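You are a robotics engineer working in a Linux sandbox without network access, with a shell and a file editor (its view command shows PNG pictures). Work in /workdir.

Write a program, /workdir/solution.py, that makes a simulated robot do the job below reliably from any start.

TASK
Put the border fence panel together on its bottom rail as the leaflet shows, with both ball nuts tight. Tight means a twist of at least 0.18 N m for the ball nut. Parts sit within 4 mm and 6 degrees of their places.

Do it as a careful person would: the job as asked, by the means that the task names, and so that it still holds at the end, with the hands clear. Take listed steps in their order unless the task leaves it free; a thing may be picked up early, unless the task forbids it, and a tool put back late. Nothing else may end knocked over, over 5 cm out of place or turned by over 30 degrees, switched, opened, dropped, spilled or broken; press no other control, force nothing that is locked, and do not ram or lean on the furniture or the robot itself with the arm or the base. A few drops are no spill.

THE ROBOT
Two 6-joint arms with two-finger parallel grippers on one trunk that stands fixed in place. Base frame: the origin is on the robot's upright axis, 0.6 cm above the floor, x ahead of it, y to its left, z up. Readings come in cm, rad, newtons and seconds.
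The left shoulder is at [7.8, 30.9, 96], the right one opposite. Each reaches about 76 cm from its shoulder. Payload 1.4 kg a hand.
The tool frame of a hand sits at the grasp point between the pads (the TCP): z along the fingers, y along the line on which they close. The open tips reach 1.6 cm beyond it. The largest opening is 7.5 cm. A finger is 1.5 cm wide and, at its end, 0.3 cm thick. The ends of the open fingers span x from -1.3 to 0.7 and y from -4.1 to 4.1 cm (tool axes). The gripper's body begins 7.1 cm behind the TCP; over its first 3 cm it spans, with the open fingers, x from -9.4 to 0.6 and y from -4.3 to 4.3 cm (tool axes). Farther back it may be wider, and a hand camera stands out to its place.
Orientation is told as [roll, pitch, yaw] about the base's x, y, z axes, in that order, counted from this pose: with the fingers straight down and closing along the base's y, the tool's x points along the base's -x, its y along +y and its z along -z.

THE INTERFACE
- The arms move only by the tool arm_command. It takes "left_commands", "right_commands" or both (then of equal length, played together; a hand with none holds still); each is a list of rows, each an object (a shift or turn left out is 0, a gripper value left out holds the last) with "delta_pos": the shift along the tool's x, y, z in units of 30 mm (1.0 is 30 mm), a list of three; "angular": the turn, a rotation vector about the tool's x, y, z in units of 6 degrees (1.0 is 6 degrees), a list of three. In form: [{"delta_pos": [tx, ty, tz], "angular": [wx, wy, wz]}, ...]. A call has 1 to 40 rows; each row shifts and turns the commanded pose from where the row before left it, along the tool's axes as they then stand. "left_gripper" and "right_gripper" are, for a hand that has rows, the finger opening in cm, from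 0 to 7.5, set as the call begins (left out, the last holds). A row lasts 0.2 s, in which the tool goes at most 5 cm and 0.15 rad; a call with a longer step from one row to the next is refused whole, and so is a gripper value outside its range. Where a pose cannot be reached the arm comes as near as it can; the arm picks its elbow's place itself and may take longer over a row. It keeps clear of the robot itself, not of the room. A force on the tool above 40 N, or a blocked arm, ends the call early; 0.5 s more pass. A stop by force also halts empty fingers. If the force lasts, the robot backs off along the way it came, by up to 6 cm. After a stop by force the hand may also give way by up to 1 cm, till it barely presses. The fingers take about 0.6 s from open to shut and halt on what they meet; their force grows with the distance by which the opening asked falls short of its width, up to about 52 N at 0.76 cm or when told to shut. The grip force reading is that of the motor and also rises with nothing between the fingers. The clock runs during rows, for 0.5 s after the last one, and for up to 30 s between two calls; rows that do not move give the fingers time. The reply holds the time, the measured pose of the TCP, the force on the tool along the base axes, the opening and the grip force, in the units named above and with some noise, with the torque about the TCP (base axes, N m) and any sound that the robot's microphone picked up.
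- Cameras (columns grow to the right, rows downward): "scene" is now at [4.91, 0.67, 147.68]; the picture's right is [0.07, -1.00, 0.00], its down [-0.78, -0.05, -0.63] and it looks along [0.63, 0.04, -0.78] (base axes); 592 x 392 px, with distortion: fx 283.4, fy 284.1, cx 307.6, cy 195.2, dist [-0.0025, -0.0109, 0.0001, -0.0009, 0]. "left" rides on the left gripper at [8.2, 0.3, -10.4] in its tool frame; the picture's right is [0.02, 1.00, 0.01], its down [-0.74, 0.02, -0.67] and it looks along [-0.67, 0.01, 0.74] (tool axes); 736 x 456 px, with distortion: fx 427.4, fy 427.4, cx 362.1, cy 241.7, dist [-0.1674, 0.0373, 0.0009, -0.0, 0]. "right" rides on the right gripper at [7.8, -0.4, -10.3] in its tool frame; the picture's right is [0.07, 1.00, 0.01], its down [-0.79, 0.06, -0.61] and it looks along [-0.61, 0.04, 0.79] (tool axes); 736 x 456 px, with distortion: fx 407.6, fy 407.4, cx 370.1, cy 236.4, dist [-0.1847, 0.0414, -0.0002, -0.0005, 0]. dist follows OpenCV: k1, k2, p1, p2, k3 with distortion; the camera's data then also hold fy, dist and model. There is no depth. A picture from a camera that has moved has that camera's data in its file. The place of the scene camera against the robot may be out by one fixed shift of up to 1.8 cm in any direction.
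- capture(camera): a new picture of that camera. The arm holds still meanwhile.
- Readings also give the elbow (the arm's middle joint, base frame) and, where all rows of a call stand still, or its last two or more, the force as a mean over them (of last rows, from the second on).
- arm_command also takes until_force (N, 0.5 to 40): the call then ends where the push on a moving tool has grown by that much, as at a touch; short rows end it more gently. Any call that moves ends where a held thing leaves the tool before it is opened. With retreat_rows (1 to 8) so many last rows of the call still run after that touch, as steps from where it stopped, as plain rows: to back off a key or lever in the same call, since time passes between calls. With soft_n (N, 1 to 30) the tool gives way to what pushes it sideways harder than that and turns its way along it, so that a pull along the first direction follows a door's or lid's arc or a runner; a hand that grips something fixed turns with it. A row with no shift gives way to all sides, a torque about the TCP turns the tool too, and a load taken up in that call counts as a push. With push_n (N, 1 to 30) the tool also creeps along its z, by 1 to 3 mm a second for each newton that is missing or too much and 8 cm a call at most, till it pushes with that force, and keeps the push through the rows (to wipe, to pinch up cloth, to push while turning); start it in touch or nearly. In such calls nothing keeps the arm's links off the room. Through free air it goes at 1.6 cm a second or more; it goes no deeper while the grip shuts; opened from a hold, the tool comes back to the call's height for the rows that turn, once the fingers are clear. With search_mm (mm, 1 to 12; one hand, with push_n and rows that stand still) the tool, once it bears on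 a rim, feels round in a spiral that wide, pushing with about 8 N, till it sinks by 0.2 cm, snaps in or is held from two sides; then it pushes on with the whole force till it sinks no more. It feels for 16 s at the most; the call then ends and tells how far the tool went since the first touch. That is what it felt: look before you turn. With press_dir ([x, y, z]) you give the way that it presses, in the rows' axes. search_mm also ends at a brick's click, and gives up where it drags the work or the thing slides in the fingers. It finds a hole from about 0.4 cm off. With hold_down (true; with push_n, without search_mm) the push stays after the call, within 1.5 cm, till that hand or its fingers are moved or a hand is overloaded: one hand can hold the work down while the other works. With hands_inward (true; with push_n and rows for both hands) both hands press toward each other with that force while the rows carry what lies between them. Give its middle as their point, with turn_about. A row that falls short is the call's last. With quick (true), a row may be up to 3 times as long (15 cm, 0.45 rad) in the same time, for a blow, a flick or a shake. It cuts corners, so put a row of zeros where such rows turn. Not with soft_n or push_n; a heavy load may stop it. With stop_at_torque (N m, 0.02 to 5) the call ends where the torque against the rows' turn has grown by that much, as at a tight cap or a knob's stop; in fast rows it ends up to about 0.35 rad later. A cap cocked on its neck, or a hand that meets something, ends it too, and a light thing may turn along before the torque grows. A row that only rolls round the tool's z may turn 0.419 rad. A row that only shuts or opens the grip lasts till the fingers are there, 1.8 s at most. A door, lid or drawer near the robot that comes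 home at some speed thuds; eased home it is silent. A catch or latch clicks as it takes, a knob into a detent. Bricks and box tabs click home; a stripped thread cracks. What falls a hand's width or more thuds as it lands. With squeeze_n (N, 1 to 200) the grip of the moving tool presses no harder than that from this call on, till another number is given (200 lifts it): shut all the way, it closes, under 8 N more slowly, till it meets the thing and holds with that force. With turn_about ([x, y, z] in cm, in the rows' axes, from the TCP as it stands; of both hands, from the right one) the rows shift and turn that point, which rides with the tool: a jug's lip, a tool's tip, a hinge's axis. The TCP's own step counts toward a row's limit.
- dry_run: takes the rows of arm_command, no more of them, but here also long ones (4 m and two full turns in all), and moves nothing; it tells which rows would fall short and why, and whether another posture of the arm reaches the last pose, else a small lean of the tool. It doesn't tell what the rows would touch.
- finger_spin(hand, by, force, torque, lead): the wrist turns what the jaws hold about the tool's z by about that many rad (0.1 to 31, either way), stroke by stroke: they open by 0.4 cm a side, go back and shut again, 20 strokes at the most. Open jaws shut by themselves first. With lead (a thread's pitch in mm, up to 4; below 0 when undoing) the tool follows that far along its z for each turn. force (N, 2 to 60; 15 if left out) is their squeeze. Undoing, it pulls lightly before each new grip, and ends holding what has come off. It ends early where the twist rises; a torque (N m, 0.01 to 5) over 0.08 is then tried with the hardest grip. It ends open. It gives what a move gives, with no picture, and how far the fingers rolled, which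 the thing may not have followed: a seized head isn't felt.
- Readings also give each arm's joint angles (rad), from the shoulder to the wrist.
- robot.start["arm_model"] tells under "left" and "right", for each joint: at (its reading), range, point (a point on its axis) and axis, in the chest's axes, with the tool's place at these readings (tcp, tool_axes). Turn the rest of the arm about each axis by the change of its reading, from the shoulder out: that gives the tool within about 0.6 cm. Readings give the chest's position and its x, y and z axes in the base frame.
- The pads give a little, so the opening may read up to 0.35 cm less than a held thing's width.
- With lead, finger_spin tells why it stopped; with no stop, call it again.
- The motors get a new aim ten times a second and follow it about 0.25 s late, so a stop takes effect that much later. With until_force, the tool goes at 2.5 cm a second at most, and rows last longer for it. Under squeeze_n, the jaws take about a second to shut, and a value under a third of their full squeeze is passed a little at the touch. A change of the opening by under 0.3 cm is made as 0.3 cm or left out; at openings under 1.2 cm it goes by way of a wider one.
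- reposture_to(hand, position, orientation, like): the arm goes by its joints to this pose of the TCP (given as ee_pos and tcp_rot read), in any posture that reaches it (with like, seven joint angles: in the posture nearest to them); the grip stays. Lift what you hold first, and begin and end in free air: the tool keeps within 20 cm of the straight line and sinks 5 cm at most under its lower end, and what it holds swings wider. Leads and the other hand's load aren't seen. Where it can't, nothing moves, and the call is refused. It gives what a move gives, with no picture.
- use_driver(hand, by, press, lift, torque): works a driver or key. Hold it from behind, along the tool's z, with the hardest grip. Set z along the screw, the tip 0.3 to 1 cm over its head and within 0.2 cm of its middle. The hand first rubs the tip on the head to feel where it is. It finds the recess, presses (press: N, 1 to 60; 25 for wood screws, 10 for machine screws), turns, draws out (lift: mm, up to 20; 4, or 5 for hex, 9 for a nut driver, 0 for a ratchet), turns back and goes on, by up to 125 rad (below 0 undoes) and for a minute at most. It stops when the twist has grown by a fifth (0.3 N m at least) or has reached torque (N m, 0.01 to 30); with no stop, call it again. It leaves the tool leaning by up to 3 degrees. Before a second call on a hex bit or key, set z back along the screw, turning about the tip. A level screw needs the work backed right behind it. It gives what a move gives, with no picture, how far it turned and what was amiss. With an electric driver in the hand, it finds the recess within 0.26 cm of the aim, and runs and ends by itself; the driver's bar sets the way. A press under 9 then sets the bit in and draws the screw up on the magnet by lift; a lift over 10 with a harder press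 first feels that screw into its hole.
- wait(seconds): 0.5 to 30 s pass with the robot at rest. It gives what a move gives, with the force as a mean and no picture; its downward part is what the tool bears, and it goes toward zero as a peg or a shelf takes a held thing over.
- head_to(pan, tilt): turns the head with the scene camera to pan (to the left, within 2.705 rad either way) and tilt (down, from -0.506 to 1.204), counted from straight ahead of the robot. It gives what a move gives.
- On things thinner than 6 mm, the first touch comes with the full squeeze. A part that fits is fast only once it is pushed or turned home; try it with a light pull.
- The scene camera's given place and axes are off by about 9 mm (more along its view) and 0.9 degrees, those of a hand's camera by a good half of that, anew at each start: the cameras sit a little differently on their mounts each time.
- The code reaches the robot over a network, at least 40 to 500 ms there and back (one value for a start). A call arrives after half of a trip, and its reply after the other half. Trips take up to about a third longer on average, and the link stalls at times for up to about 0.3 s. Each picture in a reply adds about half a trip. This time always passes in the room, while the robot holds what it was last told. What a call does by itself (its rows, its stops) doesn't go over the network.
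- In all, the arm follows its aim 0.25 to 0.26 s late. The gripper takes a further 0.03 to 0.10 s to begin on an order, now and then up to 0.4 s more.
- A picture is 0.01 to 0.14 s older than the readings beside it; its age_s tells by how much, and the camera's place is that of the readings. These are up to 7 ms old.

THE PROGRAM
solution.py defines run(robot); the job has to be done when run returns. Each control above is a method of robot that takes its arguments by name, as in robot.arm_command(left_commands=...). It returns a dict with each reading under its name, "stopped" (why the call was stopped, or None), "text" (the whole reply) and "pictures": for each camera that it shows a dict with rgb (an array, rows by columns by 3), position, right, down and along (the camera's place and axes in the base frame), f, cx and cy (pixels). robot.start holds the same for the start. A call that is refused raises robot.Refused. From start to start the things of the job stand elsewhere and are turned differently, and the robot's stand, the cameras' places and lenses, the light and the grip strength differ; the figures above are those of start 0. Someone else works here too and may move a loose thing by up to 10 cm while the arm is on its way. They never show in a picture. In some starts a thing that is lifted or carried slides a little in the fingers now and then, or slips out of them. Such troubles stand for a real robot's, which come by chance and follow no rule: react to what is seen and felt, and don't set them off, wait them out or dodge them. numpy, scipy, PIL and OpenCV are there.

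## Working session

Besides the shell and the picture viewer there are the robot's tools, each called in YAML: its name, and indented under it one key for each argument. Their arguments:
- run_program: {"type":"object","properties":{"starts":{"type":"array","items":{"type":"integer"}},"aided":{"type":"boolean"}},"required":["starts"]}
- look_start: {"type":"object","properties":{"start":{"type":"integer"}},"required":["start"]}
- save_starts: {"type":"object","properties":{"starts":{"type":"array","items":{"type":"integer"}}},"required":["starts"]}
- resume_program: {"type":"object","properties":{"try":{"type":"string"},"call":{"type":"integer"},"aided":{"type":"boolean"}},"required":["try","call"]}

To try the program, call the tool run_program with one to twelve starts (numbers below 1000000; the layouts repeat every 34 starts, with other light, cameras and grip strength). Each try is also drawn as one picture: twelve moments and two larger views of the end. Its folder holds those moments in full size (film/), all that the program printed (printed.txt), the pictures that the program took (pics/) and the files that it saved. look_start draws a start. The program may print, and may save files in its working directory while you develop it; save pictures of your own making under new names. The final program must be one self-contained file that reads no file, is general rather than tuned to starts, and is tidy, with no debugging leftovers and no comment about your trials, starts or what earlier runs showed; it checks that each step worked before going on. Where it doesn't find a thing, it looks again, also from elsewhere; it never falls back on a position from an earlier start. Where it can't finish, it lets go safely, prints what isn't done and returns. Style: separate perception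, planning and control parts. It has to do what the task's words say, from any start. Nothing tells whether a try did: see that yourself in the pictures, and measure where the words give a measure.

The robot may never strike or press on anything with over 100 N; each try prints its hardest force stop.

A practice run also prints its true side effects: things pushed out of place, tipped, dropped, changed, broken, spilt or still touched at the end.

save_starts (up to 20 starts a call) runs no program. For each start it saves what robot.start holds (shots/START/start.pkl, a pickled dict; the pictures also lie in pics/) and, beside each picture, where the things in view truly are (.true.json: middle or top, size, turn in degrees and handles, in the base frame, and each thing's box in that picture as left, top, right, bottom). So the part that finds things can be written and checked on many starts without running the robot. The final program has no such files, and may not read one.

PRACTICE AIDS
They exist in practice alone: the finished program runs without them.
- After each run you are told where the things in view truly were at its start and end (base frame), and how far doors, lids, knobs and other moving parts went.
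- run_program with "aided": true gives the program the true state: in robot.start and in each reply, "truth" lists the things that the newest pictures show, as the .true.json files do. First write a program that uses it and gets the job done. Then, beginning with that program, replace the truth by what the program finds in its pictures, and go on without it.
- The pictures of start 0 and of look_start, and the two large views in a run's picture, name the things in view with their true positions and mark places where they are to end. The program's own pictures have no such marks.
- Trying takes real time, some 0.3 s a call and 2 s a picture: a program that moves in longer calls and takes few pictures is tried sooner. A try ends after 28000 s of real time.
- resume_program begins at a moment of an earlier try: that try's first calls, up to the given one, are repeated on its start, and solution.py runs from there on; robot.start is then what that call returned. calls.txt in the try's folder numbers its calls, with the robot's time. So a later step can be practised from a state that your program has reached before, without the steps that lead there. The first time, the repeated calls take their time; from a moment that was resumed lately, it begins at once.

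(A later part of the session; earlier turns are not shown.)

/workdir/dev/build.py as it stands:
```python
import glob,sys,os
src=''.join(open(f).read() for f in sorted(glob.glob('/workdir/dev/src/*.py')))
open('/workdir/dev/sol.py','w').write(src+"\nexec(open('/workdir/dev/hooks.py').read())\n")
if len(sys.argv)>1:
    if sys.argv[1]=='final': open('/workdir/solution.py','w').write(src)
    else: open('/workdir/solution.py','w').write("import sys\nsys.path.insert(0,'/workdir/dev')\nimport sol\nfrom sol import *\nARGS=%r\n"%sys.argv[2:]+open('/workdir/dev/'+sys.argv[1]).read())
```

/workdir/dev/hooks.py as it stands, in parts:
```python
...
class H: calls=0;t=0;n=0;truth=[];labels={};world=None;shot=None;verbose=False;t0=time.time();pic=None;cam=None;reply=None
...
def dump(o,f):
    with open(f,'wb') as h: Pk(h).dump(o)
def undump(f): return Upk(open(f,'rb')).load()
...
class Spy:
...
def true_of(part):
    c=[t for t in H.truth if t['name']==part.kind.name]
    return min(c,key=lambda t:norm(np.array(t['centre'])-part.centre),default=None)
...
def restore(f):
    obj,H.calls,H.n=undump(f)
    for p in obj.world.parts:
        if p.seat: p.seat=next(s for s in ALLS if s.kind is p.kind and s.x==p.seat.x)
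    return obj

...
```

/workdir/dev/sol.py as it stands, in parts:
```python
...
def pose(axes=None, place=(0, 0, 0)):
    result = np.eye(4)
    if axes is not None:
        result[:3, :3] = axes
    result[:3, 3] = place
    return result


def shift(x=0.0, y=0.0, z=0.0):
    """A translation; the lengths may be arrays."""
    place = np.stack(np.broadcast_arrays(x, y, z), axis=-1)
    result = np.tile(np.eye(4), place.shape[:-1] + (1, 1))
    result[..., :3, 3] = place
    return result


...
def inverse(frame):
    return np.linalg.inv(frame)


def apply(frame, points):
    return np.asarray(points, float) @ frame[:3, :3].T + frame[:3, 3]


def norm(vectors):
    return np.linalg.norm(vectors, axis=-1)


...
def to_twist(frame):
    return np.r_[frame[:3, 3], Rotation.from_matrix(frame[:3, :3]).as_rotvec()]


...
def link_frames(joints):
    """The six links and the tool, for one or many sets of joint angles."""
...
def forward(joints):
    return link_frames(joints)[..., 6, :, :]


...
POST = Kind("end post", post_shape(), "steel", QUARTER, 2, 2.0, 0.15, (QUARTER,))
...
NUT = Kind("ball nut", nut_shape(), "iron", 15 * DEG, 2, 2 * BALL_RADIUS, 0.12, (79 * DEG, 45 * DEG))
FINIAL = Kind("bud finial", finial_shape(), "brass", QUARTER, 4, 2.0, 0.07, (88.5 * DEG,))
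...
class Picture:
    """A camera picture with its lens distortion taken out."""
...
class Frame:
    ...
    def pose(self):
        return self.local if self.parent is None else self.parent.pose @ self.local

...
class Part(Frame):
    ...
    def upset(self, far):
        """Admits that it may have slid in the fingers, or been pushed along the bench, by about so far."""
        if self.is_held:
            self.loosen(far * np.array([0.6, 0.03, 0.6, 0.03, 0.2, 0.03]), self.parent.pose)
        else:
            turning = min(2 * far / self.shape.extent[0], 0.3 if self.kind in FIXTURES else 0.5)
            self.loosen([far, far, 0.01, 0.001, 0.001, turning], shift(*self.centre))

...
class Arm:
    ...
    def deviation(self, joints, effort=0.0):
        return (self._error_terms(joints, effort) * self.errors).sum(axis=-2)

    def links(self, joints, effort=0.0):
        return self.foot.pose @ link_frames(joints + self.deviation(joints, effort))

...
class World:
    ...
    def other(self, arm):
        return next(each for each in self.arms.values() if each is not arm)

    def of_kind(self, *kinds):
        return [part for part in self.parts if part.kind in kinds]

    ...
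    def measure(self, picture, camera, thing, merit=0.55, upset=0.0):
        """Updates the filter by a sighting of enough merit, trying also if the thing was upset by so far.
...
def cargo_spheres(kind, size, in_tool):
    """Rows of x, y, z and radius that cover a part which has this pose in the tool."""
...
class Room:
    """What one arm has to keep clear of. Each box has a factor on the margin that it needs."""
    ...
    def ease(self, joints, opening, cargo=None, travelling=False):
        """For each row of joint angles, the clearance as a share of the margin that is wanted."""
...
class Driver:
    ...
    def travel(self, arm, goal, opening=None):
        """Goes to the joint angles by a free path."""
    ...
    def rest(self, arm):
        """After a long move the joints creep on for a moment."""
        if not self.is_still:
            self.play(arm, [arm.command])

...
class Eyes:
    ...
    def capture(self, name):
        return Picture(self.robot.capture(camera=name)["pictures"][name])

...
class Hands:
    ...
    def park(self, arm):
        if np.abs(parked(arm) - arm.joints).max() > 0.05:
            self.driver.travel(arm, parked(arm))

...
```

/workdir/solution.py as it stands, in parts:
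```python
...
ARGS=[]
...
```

```bash
/workdir/dev/L 029 " pic " | sed 's/^\[[0-9 ]*\] PROBE //; s/  */ /g; s/\. / /g' | cut -c1-150
```

```text
/workdir/runs/029_start10
left 0.96 q [0.09 0.82 0.04 0.02 0.01] tau [ 0.99 -0.01 -0 ] dev [ 14 -34 -11.] model [ 24 -33 -19.] eff [-3 -6 6.]
left 0.95 q [0.18 0.63 0.29 0.02 0.02] tau [ 0.76 -0.01 -0 ] dev [ 12 -34 -14.] model [ 21 -35 -19.] eff [12 -1 3.]
left 0.95 q [0.24 0.53 0.42 0.02 0.01] tau [ 0.62 -0.01 -0 ] dev [ 17 -38 -17.] model [ 20 -36 -17.] eff [ 9 4 -6.]
left 0.95 q [0.31 0.43 0.55 0.02 0.02] tau [ 0.48 -0.01 -0 ] dev [ 20 -38 -15.] model [ 19 -34 -19.] eff [ 6 -3 4.]
left 0.91 q [0.38 0.33 0.67 0.02 0.02] tau [ 0.34 -0.01 -0 ] dev [ 12 -34 -15.] model [ 18 -34 -19.] eff [ 8 -3 4.]
left 0.93 q [0.45 0.23 0.78 0.02 0.02] tau [ 0.2 -0.01 -0 ] dev [ 11 -35 -18.] model [ 15 -35 -19.] eff [14 -1 3.]
left 0.95 q [0.54 0.11 0.91 0.02 0.02] tau [ 0.04 -0.01 -0 ] dev [ 9 -39 -14.] model [ 13 -37 -18.] eff [3 7 2.]
left 0.96 q [0.61 0.02 1.02 0.02 0.02] tau [-0.1 -0.01 -0 ] dev [ 5 -40 -15.] model [ 10 -37 -17.] eff [14 7 -5.]
left 0.94 q [ 0.7 -0.11 1.14 0.02 0.02] tau [-0.25 -0.02 -0 ] dev [ 4 -46 -12.] model [ 9 -36 -19.] eff [5 5 3.]
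left 0.89 q [ 0.79 -0.23 1.26 0.02 0.02] tau [-0.39 -0.01 -0 ] dev [ 9 -38 -12.] model [ 7 -36 -17.] eff [ 5 5 -5.]
left 0.83 q [ 0.91 -0.39 1.42 0.02 0.02] tau [-0.58 -0.01 -0 ] dev [ 2 -40 -13.] model [ 5 -36 -19.] eff [17 5 5.]
left 0.95 q [ 0.71 -0.12 1.15 0.02 0.02] tau [-0.26 -0.02 -0 ] dev [ 4 -42 -9.] model [ 9 -36 -19.] eff [-11 3 3.]
left 0.95 q [0.53 0.12 0.91 0.02 0.02] tau [ 0.05 -0.02 -0 ] dev [ 13 -37 -15.] model [ 16 -33 -17.] eff [-5 -5 -5.]
left 0.92 q [0.38 0.32 0.67 0.02 0.01] tau [ 0.33 -0.02 -0 ] dev [ 13 -36 -13.] model [ 19 -33 -17.] eff [-8 -8 -4.]
left 0.94 q [0.24 0.53 0.43 0.02 0.01] tau [ 0.61 -0.01 -0 ] dev [ 19 -37 -15.] model [ 21 -33 -17.] eff [-9 -5 -2.]
left 0.88 q [ 0.24 0.58 0.36 0.44 -0.16] tau [ 0.62 -0.24 -0.02] dev [ 14 -35 -12.] model [ 21 -37 -16.] eff [-15 11 -8.]
left 0.90 q [ 0.19 0.62 0.31 0.19 -0.05] tau [ 0.73 -0.11 -0.01] dev [ 14 -33 -13.] model [ 22 -36 -19.] eff [-9 -5 3.]
left 0.95 q [ 0.18 0.63 0.3 0.09 -0.01] tau [ 0.74 -0.05 -0.01] dev [ 12 -32 -16.] model [ 22 -33 -19.] eff [ -6 -12 7.]
left 0.94 q [0.18 0.62 0.29 0.02 0.01] tau [ 0.77 -0.01 -0 ] dev [ 15 -34 -12.] model [ 22 -34 -19.] eff [ 0 -4 5.]
left 0.96 q [ 0.19 0.63 0.3 -0.04 0.04] tau [0.74 0.02 0 ] dev [ 11 -32 -15.] model [ 21 -33 -19.] eff [ 10 -10 7.]
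left 0.95 q [ 0.19 0.62 0.31 -0.14 0.09] tau [0.73 0.08 0.01] dev [ 14 -33 -17.] model [ 21 -33 -18.] eff [ 9 -13 2.]
left 0.93 q [ 0.25 0.59 0.34 -0.39 0.19] tau [0.63 0.21 0.02] dev [ 9 -32 -16.] model [ 20 -33 -18.] eff [ 16 -12 3.]
right 0.94 q [ 0.09 0.83 0.01 0 -0.05] tau [0.99 0 0 ] dev [ 8 -5 52.] model [ 20 -10 47.] eff [-12 -2 -11.]
right 0.97 q [ 0.18 0.65 0.28 0.01 -0.05] tau [ 0.75 -0 0 ] dev [ 6 -3 46.] model [ 16 -13 46.] eff [ 6 8 -6.]
right 0.96 q [ 0.25 0.55 0.4 0.01 -0.05] tau [ 0.62 -0 0 ] dev [ 5 -6 47.] model [ 15 -13 44.] eff [7 4 2.]
right 0.96 q [ 0.31 0.45 0.53 0.01 -0.05] tau [ 0.48 -0 0 ] dev [ 6 -2 45.] model [13 -9 44.] eff [ 4 -4 4.]
right 0.96 q [ 0.38 0.34 0.66 0.01 -0.05] tau [ 0.33 -0 -0 ] dev [ 6 -6 48.] model [12 -9 44.] eff [-1 -4 2.]
right 0.94 q [ 0.45 0.24 0.77 0.01 -0.04] tau [ 0.2 -0 -0 ] dev [ 6 -8 49.] model [ 10 -10 46.] eff [ 3 -2 -3.]
right 0.91 q [ 0.53 0.13 0.89 0.01 -0.05] tau [ 0.05 -0 -0 ] dev [ 5 -7 50.] model [ 8 -10 47.] eff [-1 -2 -8.]
right 0.86 q [ 0.61 0.02 1.01 0.01 -0.05] tau [-0.1 -0 -0 ] dev [ 4 -9 53.] model [ 2 -10 44.] eff [ 1 -2 3.]
right 0.82 q [ 0.69 -0.09 1.13 0.01 -0.04] tau [-0.25 -0 -0 ] dev [-0 -6 58.] model [ 0 -13 45.] eff [3 4 0.]
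right 0.78 q [ 0.78 -0.21 1.25 0.01 -0.04] tau [-0.39 -0 -0 ] dev [ 1 -4 49.] model [-2 -9 45.] eff [ 7 -6 0.]
right 0.86 q [ 0.9 -0.37 1.41 0.01 -0.04] tau [-0.58 -0 -0 ] dev [-2 -8 49.] model [-4 -9 45.] eff [15 -7 1.]
right 0.81 q [ 0.7 -0.1 1.14 0.01 -0.04] tau [-0.26 -0 -0 ] dev [ 1 -6 52.] model [ 2 -9 46.] eff [-18 -6 -3.]
right 0.92 q [ 0.53 0.13 0.89 0.01 -0.04] tau [ 0.05 -0 -0 ] dev [ 9 -7 51.] model [ 10 -10 47.] eff [-12 -2 -13.]
right 0.95 q [ 0.38 0.34 0.66 0 -0.05] tau [0.34 0 0 ] dev [10 -5 48.] model [ 13 -11 47.] eff [-19 0 -7.]
right 0.97 q [ 0.24 0.55 0.4 0.01 -0.05] tau [ 0.62 -0 0 ] dev [ 7 -7 49.] model [ 16 -13 45.] eff [-13 7 -0.]
right 0.95 q [ 0.25 0.6 0.33 0.43 -0.22] tau [ 0.63 -0.23 -0.02] dev [10 -8 45.] model [ 16 -15 47.] eff [-13 11 -14.]
right 0.96 q [ 0.19 0.64 0.29 0.18 -0.12] tau [ 0.73 -0.1 -0.01] dev [ 8 -4 46.] model [ 17 -12 44.] eff [-15 -6 5.]
right 0.97 q [ 0.18 0.65 0.28 0.07 -0.07] tau [ 0.75 -0.04 -0 ] dev [10 -4 46.] model [ 17 -10 44.] eff [-14 -4 4.]
right 0.96 q [ 0.18 0.64 0.27 0.02 -0.05] tau [ 0.77 -0.01 0 ] dev [ 9 -3 45.] model [17 -8 43.] eff [ -8 -13 7.]
right 0.96 q [ 0.19 0.64 0.29 -0.06 -0.02] tau [0.74 0.03 0 ] dev [ 5 -6 50.] model [17 -8 45.] eff [-2 -5 1.]
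right 0.96 q [ 0.2 0.63 0.29 -0.16 0.02] tau [0.74 0.09 0.01] dev [ 7 2 45.] model [17 -8 44.] eff [-14 -12 6.]
right 0.86 q [ 0.25 0.6 0.34 -0.41 0.13] tau [0.63 0.23 0.02] dev [ 6 2 45.] model [15 -7 44.] eff [-2 -7 5.]
/workdir/runs/029_start12
left 0.93 q [ 0.09 0.82 0.05 0.01 -0.01] tau [ 0.97 -0 -0 ] dev [ -2 -34 4.] model [ 4 -27 1.] eff [-19 -6 4.]
left 0.94 q [ 0.18 0.64 0.3 0 -0 ] tau [0.74 0 0 ] dev [ -5 -31 4.] model [ 3 -29 4.] eff [11 3 -1.]
left 0.96 q [ 0.24 0.55 0.42 0.01 -0 ] tau [ 0.61 -0.01 -0 ] dev [ -2 -32 1.] model [ 4 -30 6.] eff [10 6 -7.]
left 0.99 q [ 0.31 0.43 0.55 0.01 -0.01] tau [ 0.47 -0.01 -0 ] dev [ -5 -30 7.] model [ 5 -29 5.] eff [ 3 3 -3.]
left 0.99 q [ 0.38 0.34 0.66 0.01 -0 ] tau [ 0.34 -0.01 -0 ] dev [ 2 -31 -2.] model [ 6 -27 2.] eff [10 -5 2.]
left 0.97 q [0.45 0.23 0.78 0.01 0 ] tau [ 0.2 -0 -0 ] dev [ -4 -33 7.] model [ 7 -28 4.] eff [ 7 -1 -2.]
left 0.99 q [0.52 0.13 0.89 0.01 0 ] tau [ 0.06 -0.01 -0 ] dev [ -3 -32 3.] model [ 4 -30 6.] eff [10 5 -8.]
left 1.00 q [ 0.61 0.02 1.01 0.01 -0 ] tau [-0.09 -0.01 -0 ] dev [ -3 -32 9.] model [ 4 -29 5.] eff [12 3 -4.]
left 0.98 q [ 0.69 -0.09 1.12 0.01 0 ] tau [-0.23 -0.01 -0 ] dev [ -3 -29 -1.] model [ 5 -27 2.] eff [14 -6 2.]
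left 1.00 q [ 0.77 -0.21 1.24 0.01 0 ] tau [-0.37 -0.01 -0 ] dev [ -8 -31 4.] model [ 6 -28 2.] eff [12 -3 1.]
left 1.00 q [ 0.9 -0.38 1.41 0.01 0.01] tau [-0.56 -0.01 -0 ] dev [-10 -33 3.] model [ 7 -28 3.] eff [14 -2 -0.]
left 0.98 q [ 0.69 -0.09 1.12 0.01 0 ] tau [-0.24 -0.01 -0 ] dev [ -3 -34 10.] model [ 6 -27 6.] eff [-1 -4 -5.]
left 1.00 q [ 0.53 0.12 0.9 0.01 -0 ] tau [ 0.05 -0.01 -0 ] dev [ 1 -35 4.] model [ 9 -27 5.] eff [-6 -4 -4.]
left 1.00 q [ 0.38 0.34 0.66 0.01 -0.01] tau [ 0.34 -0 -0 ] dev [ -3 -30 3.] model [ 7 -28 5.] eff [-8 -3 -3.]
left 0.94 q [ 0.24 0.54 0.42 0.01 -0.01] tau [ 0.62 -0 -0 ] dev [ -2 -31 5.] model [ 5 -27 4.] eff [-5 -4 -1.]
left 0.89 q [ 0.25 0.59 0.35 0.42 -0.18] tau [ 0.62 -0.23 -0.02] dev [ -4 -33 7.] model [ 5 -33 6.] eff [ -4 14 -11.]
left 0.97 q [ 0.19 0.64 0.3 0.18 -0.07] tau [ 0.72 -0.1 -0.01] dev [ -3 -31 7.] model [ 4 -30 3.] eff [-3 -5 -1.]
left 0.90 q [ 0.18 0.64 0.29 0.08 -0.04] tau [ 0.74 -0.04 -0 ] dev [ -5 -29 2.] model [ 4 -27 1.] eff [-1 -9 5.]
left 0.91 q [ 0.18 0.63 0.3 0.02 -0.01] tau [ 0.75 -0.01 -0 ] dev [ -4 -29 1.] model [ 3 -27 0.] eff [ 8 -13 8.]
left 0.91 q [ 0.18 0.64 0.3 -0.05 0.01] tau [0.74 0.03 0 ] dev [ -4 -30 2.] model [ 4 -26 1.] eff [ -4 -10 6.]
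left 0.92 q [ 0.19 0.63 0.31 -0.16 0.06] tau [0.72 0.09 0.01] dev [ -4 -30 -1.] model [ 4 -26 1.] eff [ 6 -13 5.]
left 0.94 q [ 0.25 0.59 0.34 -0.42 0.17] tau [0.62 0.23 0.02] dev [ -2 -32 2.] model [ 4 -25 1.] eff [12 -5 4.]
right 0.92 q [-0.14 1.03 -0.05 -0.01 0 ] tau [1.12 0 0 ] dev [ 96 31 -10.] model [95 23 -2.] eff [-13 -3 -1.]
right 0.91 q [-0.03 0.87 0.18 -0.02 0.01] tau [0.88 0.01 0 ] dev [97 29 2.] model [92 24 -3.] eff [ 9 -4 6.]
right 0.90 q [ 0.04 0.79 0.28 -0.02 0 ] tau [0.77 0.01 0 ] dev [97 27 3.] model [91 24 -2.] eff [19 -3 -3.]
right 0.88 q [ 0.11 0.69 0.4 -0.02 0 ] tau [0.63 0.01 0 ] dev [93 25 1.] model [91 23 -2.] eff [ 9 -1 -1.]
right 0.89 q [ 0.17 0.6 0.5 -0.01 0 ] tau [0.49 0.01 0 ] dev [100 27 2.] model [91 21 -4.] eff [5 3 9.]
right 0.95 q [ 0.25 0.52 0.6 -0.02 0 ] tau [0.36 0.01 0 ] dev [97 27 8.] model [89 24 -3.] eff [14 -4 7.]
right 0.95 q [ 0.33 0.42 0.71 -0.02 0 ] tau [0.2 0.01 0 ] dev [90 26 -1.] model [89 24 -3.] eff [ 5 -4 7.]
right 0.95 q [ 0.41 0.33 0.81 -0.02 0 ] tau [0.06 0.01 0 ] dev [89 27 -1.] model [86 24 -1.] eff [ 6 -3 -5.]
right 0.91 q [ 0.48 0.24 0.91 -0.02 0 ] tau [-0.08 0.01 0 ] dev [89 26 -2.] model [84 23 -2.] eff [11 -1 -4.]
right 0.94 q [ 0.56 0.14 1.01 -0.01 -0 ] tau [-0.23 0.01 0 ] dev [87 23 -4.] model [83 21 -2.] eff [ 4 3 -1.]
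right 1.00 q [ 0.67 0.02 1.15 -0.01 -0 ] tau [-0.42 0.01 0 ] dev [90 26 -7.] model [82 24 -2.] eff [11 -6 0.]
right 0.91 q [ 0.48 0.24 0.91 -0.02 0.01] tau [-0.08 0.01 0 ] dev [87 23 2.] model [86 21 -3.] eff [-5 2 2.]
right 0.90 q [ 0.33 0.42 0.7 -0.02 0.01] tau [0.22 0.01 0 ] dev [97 27 0.] model [90 20 -1.] eff [-5 6 -8.]
right 0.89 q [ 0.17 0.61 0.49 -0.01 0.01] tau [0.5 0.01 0 ] dev [98 25 3.] model [91 20 -1.] eff [-3 4 -5.]
right 0.90 q [ 0.04 0.77 0.3 -0.02 0.01] tau [0.76 0.01 0 ] dev [97 24 13.] model [93 19 -1.] eff [-18 11 -8.]
right 0.92 q [ 0.05 0.83 0.22 0.42 -0.21] tau [ 0.76 -0.21 -0.02] dev [101 23 7.] model [92 19 -1.] eff [ 2 8 -9.]
right 0.91 q [-0.02 0.86 0.18 0.17 -0.08] tau [ 0.87 -0.08 -0.01] dev [100 28 3.] model [93 22 -4.] eff [-9 -6 9.]
right 0.90 q [-0.03 0.86 0.18 0.06 -0.03] tau [ 0.89 -0.03 -0 ] dev [106 31 7.] model [93 25 -3.] eff [ -9 -11 7.]
right 0.91 q [-0.03 0.87 0.17 -0.02 0.01] tau [0.89 0.01 0 ] dev [98 29 6.] model [93 24 -3.] eff [-7 -5 2.]
right 0.91 q [-0.03 0.87 0.19 -0.08 0.04] tau [0.88 0.04 0 ] dev [98 29 5.] model [93 24 -3.] eff [ 2 -5 4.]
right 0.95 q [-0.02 0.85 0.19 -0.2 0.09] tau [0.87 0.1 0.01] dev [98 30 6.] model [93 24 -3.] eff [-12 -5 7.]
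right 0.94 q [ 0.05 0.82 0.23 -0.45 0.22] tau [0.74 0.23 0.02] dev [96 31 -2.] model [92 25 -3.] eff [ 4 -9 7.]
```

```bash
cd /workdir/dev; cat > /tmp/q.py <<'E'
import sys;sys.path.insert(0,'/workdir/dev')
from sol import *
last=None;np.set_printoptions(precision=0)
for d,rg in(('024',range(3,98)),('026',range(98,102)),('028',range(102,113))):
  for i in rg:
    r=undump('/workdir/runs/%s_start12/raw/%03d.pkl'%(d,i));w=r['world'];a=w.arms['right'];v=np.r_[a.errors[0],a.errors[1,3:5]]*1e3
    if last is None or abs(v-last).max()>4: print(i,v,a.errors[2]*100,to_twist(inverse(a.nominal_foot)@a.foot.pose)*np.repeat([10,1e3],3),to_twist(a.camera.local)*np.repeat([10,1e3],3),'%.3f'%w.size);last=v
E
OMP_NUM_THREADS=1 python3 /tmp/q.py 2>&1 | sed 's/  */ /g; s/\. / /g'
```

```text
3 [0 0 0 0 0 0 8 8.] [-6 -6 -6 -6 -6 -6.] [0 0 0 0 0 0.] [ 88 -7 -106 -481 -419 1358.] 1.030
8 [-3 5 6 78 9 -0 8 8.] [-6 -6 -6 -6 -6 -6.] [10 -7 3 2 12 0.] [ 87 -5 -110 -469 -421 1363.] 1.030
9 [ -2 2 1 104 24 -0 4 8.] [-6 -6 -6 -6 -6 -6.] [11 -7 -0 -8 -0 1.] [ 87 -5 -110 -469 -421 1363.] 1.025
11 [ -2 -1 6 109 21 -2 5 4.] [ -7 -11 -4 -6 -6 -6.] [ 21 -12 -4 -4 -8 2.] [ 87 -5 -110 -469 -421 1363.] 1.028
17 [ -9 1 8 115 21 -3 3 3.] [ -8 -11 -2 -7 -6 -6.] [ 17 -13 -6 -2 -12 0.] [ 87 -5 -110 -469 -421 1363.] 1.028
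21 [ -8 2 11 107 22 -3 6 1.] [ -8 -12 -3 -5 -6 -5.] [ 18 -14 -5 -3 -8 0.] [ 87 -5 -110 -469 -422 1363.] 1.029
32 [ -6 -4 8 111 22 -1 7 7.] [ -8 -13 -3 -5 -7 -5.] [ 19 -13 -5 -3 -4 1.] [ 87 -5 -110 -470 -422 1363.] 1.028
38 [ -6 -8 3 115 23 -0 6 4.] [ -8 -13 -2 -6 -8 -6.] [ 18 -14 -6 -5 -4 1.] [ 87 -5 -110 -471 -422 1363.] 1.028
56 [ -7 -9 3 115 23 0 5 8.] [ -6 -13 -2 -7 -7 -6.] [ 19 -13 -7 -5 -5 1.] [ 87 -5 -110 -471 -422 1363.] 1.028
62 [ -8 -13 2 117 23 -0 6 4.] [ -7 -12 -4 -9 -6 -6.] [ 18 -12 -8 -5 -5 0.] [ 87 -5 -110 -471 -422 1363.] 1.028
75 [ -8 -14 -2 120 22 0 7 3.] [ -7 -12 -4 -9 -4 -7.] [ 18 -12 -9 -4 -5 0.] [ 87 -5 -110 -471 -422 1363.] 1.029
87 [ -8 -15 2 121 22 1 7 8.] [ -6 -11 -2 -7 -5 -3.] [ 19 -12 -9 -4 -6 0.] [ 87 -5 -109 -472 -422 1362.] 1.028
93 [ -7 -18 0 126 22 2 7 8.] [ -9 -11 -1 -8 -6 -3.] [ 19 -12 -10 -4 -6 1.] [ 87 -5 -109 -471 -422 1362.] 1.028
```

```bash
cd /workdir/dev; cat > /tmp/q.py <<'E'
import sys;sys.path.insert(0,'/workdir/dev')
from sol import *
np.set_printoptions(precision=1)
for d,i in (('028',105),('028',106),('026',99),('026',100)):
    f='/workdir/runs/%s_start12/raw/%03d.pkl'%(d,i);r=undump(f);pic=Picture(dict(r['meta'],rgb=cv2.imdecode(r['png'],1)))
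    w=r['world'];a=w.arms['right'];sl=np.arange(a.slot.stop-6,a.slot.stop);w.covariance[sl,sl]+=.025**2;before=a.camera.pose;d0=a.deviation(a.joints);out=[]
    for p in sorted(w.of_kind(FINIAL),key=lambda p:norm(p.centre-(40,-41,78)))[:3]+[w.rail]+w.of_kind(POST,NUT):
        if p.kind is NUT: p.upset(1)
        c=p.centre;f=w.measure(pic,a.camera,p,.7)
        if f: out.append('%s %.2f %s'%(p.kind.name[-4:],f.support,p.centre-c))
    print(i,out,'\n  ',a.joints,(a.deviation(a.joints)-d0)*1e3,a.camera.pose[:3,3]-before[:3,3],to_twist(a.camera.pose@inverse(before))[3:]*1e3)
E
OMP_NUM_THREADS=1 python3 /tmp/q.py 2>&1 | sed 's/  */ /g; s/\. / /g'; grep "^48[0-6] " ../runs/028_start12/joints.txt | cut -c1-130
```

```text
105 ['nial 0.94 [ 0 -0 -0.]', 'nial 0.97 [-0 -0 -0.]', 'nial 0.69 [0 0 0.]', 'rail 0.91 [ 0 0 -0.]', 'post 0.52 [0 0 0.]', ' nut 1.00 [ 0 0.1 -0 ]'] 
 [-0.4 1 -0.6 1.1 -0.1 -0.9] [-25.8 -53 102.5 -44.5 1.5 -12.6] [-1.6 -0.5 -0.1] [ 4.9 4.7 -13.4]
106 ['nial 0.85 [0 0 0.]', 'nial 0.67 [0 0 0.]', 'rail 0.68 [0 0 0.]', ' nut 1.00 [ 0.2 -0 0 ]'] 
 [-0.3 1.1 -0.7 1.2 -0.1 -0.9] [-2.7 -1.2 1.1 1 -0 0.7] [-0.1 -0.1 0 ] [ 0.2 0.8 -3.4]
99 [' nut 0.73 [ 0.6 0.2 -0 ]'] 
 [-0.5 1 -0.6 0.7 0.2 -0.5] [-15 -4.5 9.3 18.7 -6.4 1.4] [-0.8 -0.3 0.2] [ 6.8 23.4 -18.4]
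100 [' nut 0.78 [ 0.5 -0 -0 ]'] 
 [-0.5 1.1 -0.7 0.8 0.2 -0.5] [-8.5 3.9 0 -8.9 18 3.9] [-0 -0.2 -0.3] [ 14.2 -12.4 -6.3]
480 856.3 right - 4.92 -0.3650 0.9863 -0.5531 1.0995 -0.1343 -0.9201 0.0026 0.0156 -0.0089 0.0071 -0.0045 0.0061 1.0000 1.0000 -1.
481 857.2 right - 4.92 -0.3645 0.9862 -0.5530 1.0996 -0.1341 -0.9200 0.0021 0.0156 -0.0090 0.0070 -0.0046 0.0060 1.0000 1.0000 -1.
483 859.4 right - 4.92 -0.3381 1.0547 -0.6780 1.1555 -0.1381 -0.9058 0.0040 0.0198 -0.0191 0.0119 -0.0041 0.0049 1.0000 1.0000 -1.
484 860.3 right - 4.92 -0.3377 1.0547 -0.6781 1.1553 -0.1381 -0.9058 0.0036 0.0198 -0.0190 0.0122 -0.0040 0.0048 1.0000 1.0000 -1.
486 862.9 right - 4.92 -0.3303 1.0620 -0.6908 1.1506 -0.1398 -0.9079 0.0024 0.0050 0.0047 -0.0118 -0.0017 -0.0062 1.0000 1.0000 -1
```

```bash
cd /workdir/dev; cat > e11.py <<'E'
import traceback
def run(robot):
    robot=Spy(robot);j=restore('/workdir/runs/'+ARGS[0]);H.world=w=j.world;h=j.hands;d=j.driver;arm=w.arms['right'];part=arm.load;out=[]
    h.park(w.other(arm));rs=np.random.default_rng(1)
    Q=list(np.linspace([-.61,.2,.2,.6,.39,-1],[-.34,.85,-.85,1.2,-.14,-.9],9))
    c=rs.uniform([-.9,-.3,-1,-.8,-.9,-1.5],[.2,1.1,.9,1.4,.9,1.5],(3000,6));room=Room(w,arm);cg=cargo_spheres(part.kind,w.size,part.local)
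    T=arm.links(c)[:,6];c=c[(T[:,2,3]<105)&(T[:,2,3]>88)&(T[:,2,2]<-.2)][:300];Q+=list(c[room.ease(c,2,cg,True)>1.2][:22])
    for q in Q:
        try: d.travel(arm,q)
        except Setback: continue
        d.is_still=False;d.rest(arm);r=H.reply;robot.capture(camera='scene');t=true_of(part)
        out.append(dict(q=arm.joints,e=arm.effort,t=t,b=part.centre,r={k:v for k,v in r.items() if k not in('pictures','truth')},local=part.local))
    dump(out,'out.pkl')
E
python3 build.py e11.py 024_start12/ck_389.pkl
```

```text
(no output)
```

resume_program:
  try: "024_start12"
  call: 389
  aided: true

```text
start 12: the program ran to its end; ended at 845 s after 93 calls; force stops 0; side effects: fence post1 is still touched; picture: runs/030_start12/film.png
truly, at the start (base frame, cm): bottom rail middle [46.8, -10.6, 76.2], turned -99.0 degrees; picket shoe middle [37.3, -1.4, 75.2], turned 117.0 degrees; plain picket middle [60.6, 29.4, 85.3], turned 84.0 degrees; bud finial middle [31.5, -15.1, 77.4], turned 165.0 degrees; picket shoe middle [51.2, 49.5, 75.2], turned -159.0 degrees; twisted picket middle [60.0, 23.4, 86.3], turned 79.0 degrees; bud finial middle [35.2, -50.3, 78.4], turned -179.0 degrees; picket shoe middle [43.5, 14.8, 76.1], turned 156.0 degrees; twisted picket middle [59.4, 17.5, 86.3], turned -94.0 degrees; bud finial middle [40.1, -41.0, 78.4], turned 86.0 degrees; picket shoe middle [30.2, -6.0, 75.2], turned -124.0 degrees; plain picket middle [58.8, 11.6, 85.3], turned -2.0 degrees; bud finial middle [47.2, -29.5, 75.4], turned 109.0 degrees; end post middle [50.4, 25.5, 84.5], turned -97.0 degrees; end post middle [49.6, 17.3, 84.5], turned -3.0 degrees; punched top rail middle [45.5, -35.3, 77.0], turned 155.0 degrees
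truly, at the end (base frame, cm): bottom rail middle [46.8, -10.6, 76.2], turned -99.0 degrees; picket shoe middle [46.4, -13.4, 78.9], turned 171.0 degrees; plain picket middle [45.5, -19.1, 85.6], turned 81.0 degrees; bud finial middle [31.5, -15.1, 77.4], turned 165.0 degrees; picket shoe middle [48.2, -2.0, 78.9], turned 171.0 degrees; twisted picket middle [47.3, -7.7, 86.6], turned 81.0 degrees; bud finial middle [35.2, -50.3, 78.4], turned -179.0 degrees; picket shoe middle [45.5, -19.1, 78.9], turned 172.0 degrees; twisted picket middle [46.4, -13.5, 86.6], turned -99.0 degrees; bud finial middle [40.1, -41.0, 78.4], turned 86.0 degrees; picket shoe middle [47.3, -7.8, 78.9], turned -99.0 degrees; plain picket middle [48.2, -2.0, 85.6], turned -9.0 degrees; bud finial middle [47.2, -29.5, 75.4], turned 109.0 degrees; end post middle [49.1, 3.7, 84.8], turned -99.0 degrees; end post middle [49.6, -48.0, 91.9], turned 2.0 degrees; punched top rail middle [45.5, -35.3, 77.0], turned 155.0 degrees
```

```bash
cd /workdir/dev; cat > /tmp/q.py <<'E'
import sys;sys.path.insert(0,'/workdir/dev')
from sol import *
np.set_printoptions(precision=1)
for o in undump('/workdir/runs/030_start12/out.pkl'):
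    T=shift(6,-30,96)@forward(o['q']);told=apply(T@o['local'],POST.shape.centre*1.028)
    print(o['q'],'true-bel',o['t']['centre']-o['b'],'true-told',o['t']['centre']-told,'ee',o['r']['right_ee_pos']-T[:3,3])
E
OMP_NUM_THREADS=1 python3 /tmp/q.py 2>&1 | sed 's/  */ /g; s/\. / /g'
```

```text
[-0.6 0.2 0.2 0.6 0.4 -1 ] true-bel [1.2 0.8 0.1] true-told [ 0.5 1.7 -1.8] ee [-0 0 -0.]
[-0.6 0.3 0.1 0.7 0.3 -1 ] true-bel [1.2 0.9 0.1] true-told [ 0.3 1.4 -1.8] ee [-0 0 0.]
[-0.5 0.4 -0.1 0.8 0.3 -1 ] true-bel [1.1 0.9 0.1] true-told [ 0.2 1.4 -1.7] ee [-0 0 0.]
[-0.5 0.4 -0.2 0.8 0.2 -1 ] true-bel [1.1 0.9 0.1] true-told [ 0.1 1.2 -1.7] ee [-0 -0 -0.]
[-0.5 0.5 -0.3 0.9 0.1 -1 ] true-bel [0.7 0.9 0.1] true-told [-0.4 1.1 -1.6] ee [-0 -0 0.]
[-0.4 0.6 -0.5 1 0.1 -0.9] true-bel [ 0.2 0.7 -0 ] true-told [-0.9 0.8 -1.6] ee [-0 0 0.]
[-0.4 0.7 -0.6 1 -0 -0.9] true-bel [-0.2 0.6 0 ] true-told [-1.4 0.5 -1.5] ee [-0 0 0.]
[-0.4 0.8 -0.7 1.1 -0.1 -0.9] true-bel [-0.7 0.4 0 ] true-told [-1.9 0.3 -1.5] ee [ 0 0 -0.]
[-0.3 0.8 -0.8 1.2 -0.1 -0.9] true-bel [-1.2 0.3 -0.1] true-told [-2.3 0 -1.5] ee [-0 -0 0.]
[-0.5 0.8 -0.4 0.2 -0.7 -0.3] true-bel [-0.2 0.5 0 ] true-told [-0.1 0.6 -2.8] ee [-0 0 0.]
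[-0.7 0.1 0.4 -0.2 -0 1.4] true-bel [1.2 0.7 0.2] true-told [ 1.8 0.8 -3.7] ee [ 0 -0 -0.]
[-0.2 0 0.6 0.3 0 0.8] true-bel [1.1 0.8 0.1] true-told [-0.1 0.5 -1.8] ee [ 0 -0 -0.]
[-0.8 0.6 -0.3 0.8 0.3 -0.2] true-bel [ 1.1 0.9 -0 ] true-told [ 0.8 2.2 -1.2] ee [0 0 0.]
[-0.9 -0 0.3 0.5 -0.6 1.4] true-bel [1.1 0.8 0.2] true-told [ 1.5 1.7 -3 ] ee [-0 0 0.]
[-0.6 -0.2 0.4 0.6 0.2 -1.4] true-bel [1.2 0.8 0.2] true-told [ 0.6 1.3 -2.5] ee [ 0 -0 -0.]
[-0.7 0.3 -0.1 1.1 -0.3 -1.4] true-bel [1.2 0.9 0.1] true-told [ 0.9 1.7 -1.4] ee [ 0 -0 -0.]
[-0.6 0.5 0 0.3 -0.1 0.2] true-bel [1.2 0.9 0.1] true-told [ 0.3 1.4 -2.1] ee [ 0 0 -0.]
[-0.7 0.8 -0.5 1.2 0 -0.6] true-bel [0.1 0.7 0 ] true-told [-0.3 1.7 -0.1] ee [ 0 -0 -0.]
[ 0 -0.2 0.6 1 0.8 0.5] true-bel [1.1 0.8 0.2] true-told [ 0.6 -0.3 -0.3] ee [0 0 0.]
[-0.7 0.3 -0.2 0.6 -0.2 0.5] true-bel [1.2 0.7 0.1] true-told [ 0.9 1.8 -2.5] ee [ 0 -0 0.]
[-0.4 0.6 -0.3 1.4 -0.2 -0.6] true-bel [0.5 0.8 0.1] true-told [-0.3 0.7 0.3] ee [ 0 -0 -0.]
[-0.1 0.3 -0.2 0.7 -0.3 0 ] true-bel [1.1 0.9 0.1] true-told [-0.1 0.2 -2.1] ee [ 0 -0 -0.]
[-0.1 0.5 -0.2 1.2 0.6 -0.8] true-bel [0.9 0.8 0.2] true-told [-0.2 0 -0 ] ee [0 0 0.]
[-0.5 0.2 0.4 -0.1 0.4 0.1] true-bel [1.3 0.9 0.2] true-told [ 1 1 -3.] ee [-0 0 0.]
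[-0.7 0.3 0 0.2 0.2 -0 ] true-bel [1.2 0.8 0.1] true-told [ 1.3 1.5 -3 ] ee [-0 0 -0.]
[-0.4 0.7 -0.4 0.5 0.4 -1.1] true-bel [0.3 0.7 0.1] true-told [-0.6 0.5 -2.5] ee [ 0 -0 -0.]
[ 0 0.2 0.3 -0.3 -0.3 -0.3] true-bel [1.3 1 0.2] true-told [ 1.5 -0.3 -3.7] ee [ 0 -0 -0.]
[-0.6 -0.3 0.5 1.3 -0.5 -1 ] true-bel [1.1 0.8 0.2] true-told [ 0.9 1.5 -0.7] ee [0 0 0.]
[-0.7 0.5 0 0.2 0.1 0.9] true-bel [1.2 0.8 0.1] true-told [ 0.9 1.5 -2.4] ee [-0 -0 -0.]
[-0.4 0.1 0.2 1.3 0.5 -0.6] true-bel [1.2 0.9 0.1] true-told [0.5 1 0.2] ee [-0 0 0.]
[-0.5 0.1 0.5 -0.1 0.4 -0.4] true-bel [1.3 0.8 0.2] true-told [ 0.9 1.2 -2.6] ee [ 0 -0 0.]
```

```bash
cd /workdir/dev; cat > /tmp/q.py <<'E'
import sys;sys.path.insert(0,'/workdir/dev')
from sol import *
O=undump('/workdir/runs/030_start12/out.pkl')
print(O[8]['r']['text']);np.set_printoptions(precision=1)
for o in sorted(O,key=lambda o:(o['t']['centre']-o['b'])[0])[:16]:
    L=shift(6,-30,96)@link_frames(o['q'])
    print(o['t']['centre']-o['b'],L[6,:3,3],L[3,:3,3],o['r']['chest position'],o['r']['left_ee_pos'])
E
OMP_NUM_THREADS=1 python3 /tmp/q.py 2>&1 | sed 's/  */ /g; s/\. / /g' | cut -c1-200
```

```text
time: 733.9
left_ee_pos: [22.3, 50.2, 112.38]
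left_tcp_rot: [0.01, -0.77, 0.895]
left_ft_force: [1.5, -0.2, 1.7]
left_mean force: [1.9, 0.12, 1.43]
left_moment: [0.08, -0.07, 0.05]
left_finger_gap: 3.2
left_grasp_force: 0.0
left_joint angles: [-0.88, -0.443, 0.0, 1.719, 1.096, 1.592, 0.01]
left_elbow: [0.09, 22.82, 119.79]
right_ee_pos: [53.46, -52.9, 96.64]
right_tcp_rot: [-0.383, -0.129, 0.557]
right_ft_force: [-8.8, 1.8, -5.0]
right_mean force: [-7.75, 2.3, -4.39]
right_moment: [-0.01, -0.14, 0.04]
right_finger_gap: 2.0
right_grasp_force: 59.7
right_joint angles: [-0.34, 0.845, 0.0, 0.733, 1.185, 1.71, -0.899]
right_elbow: [26.49, -37.29, 113.52]
right joints allow a turn about the tool's z of: [0.524, -1.047]
chest position: [-0.0, 0.01, 96.01]
chest axes: [[1.0, 0.0, 0.0], [0.0, 1.0, 0.0], [0.0, 0.0, 1.0]]
head pan, tilt: [-0.159, 1.112]
[-1.2 0.3 -0.1] [ 53.5 -52.9 96.6] [ 49.6 -45.5 119.4] [-0.0, 0.01, 96.01] [22.3, 50.2, 112.38]
[-0.7 0.4 0 ] [ 52.7 -53.4 96.7] [ 48.2 -46.6 119.7] [-0.0, 0.01, 96.01] [22.3, 50.2, 112.38]
[-0.2 0.6 0 ] [ 51.7 -53.8 97 ] [ 46.2 -47.4 119.9] [-0.0, 0.01, 96.01] [22.3, 50.2, 112.38]
[-0.2 0.5 0 ] [ 52.1 -70.4 96.2] [ 45.7 -53.6 110.7] [-0.0, 0.01, 96.01] [22.3, 50.2, 112.38]
[0.1 0.7 0 ] [ 39 -58.3 88.5] [ 42.2 -58.3 112.7] [-0.0, 0.01, 96.01] [22.3, 50.2, 112.37]
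[ 0.2 0.7 -0 ] [ 50.5 -54 97.2] [ 44.1 -48.1 120 ] [-0.0, 0.01, 96.01] [22.3, 50.2, 112.38]
[0.3 0.7 0.1] [ 60.2 -52.5 96.7] [ 45.2 -48.8 115.7] [-0.0, 0.01, 96.01] [22.3, 50.2, 112.37]
[0.5 0.8 0.1] [ 37.1 -47.9 93 ] [ 45 -45.4 115.7] [-0.0, 0.01, 96.01] [22.3, 50.2, 112.37]
[0.7 0.9 0.1] [ 49.2 -53.9 97.2] [ 41.8 -48.5 120 ] [-0.0, 0.01, 96.01] [22.3, 50.2, 112.38]
[0.9 0.8 0.2] [ 44.4 -26.9 95.2] [ 45.2 -34.3 118 ] [-0.0, 0.01, 96.01] [22.3, 50.2, 112.37]
[1.1 0.9 0.1] [ 46.5 -53.5 97.1] [ 37.4 -48.8 119.4] [-0.0, 0.01, 96.01] [22.3, 50.2, 112.38]
[1.1 0.8 0.2] [ 15.2 -50.9 101.9] [ 22.6 -42.3 122.2] [-0.0, 0.01, 96.01] [22.3, 50.2, 112.37]
[1.1 0.9 0.1] [ 51.5 -42.4 103.7] [ 40.9 -35.2 124.1] [-0.0, 0.01, 96.01] [22.3, 50.2, 112.37]
[1.1 0.9 0.1] [ 47.9 -53.8 97.2] [ 39.7 -48.8 119.7] [-0.0, 0.01, 96.01] [22.3, 50.2, 112.38]
[ 1.1 0.9 -0 ] [ 42.9 -61.6 93.4] [ 35.4 -59.4 116.4] [-0.0, 0.01, 96.01] [22.3, 50.2, 112.38]
[1.1 0.8 0.1] [ 43.1 -35.9 90.9] [ 31.7 -36.4 112.5] [-0.0, 0.01, 96.01] [22.3, 50.2, 112.38]
```

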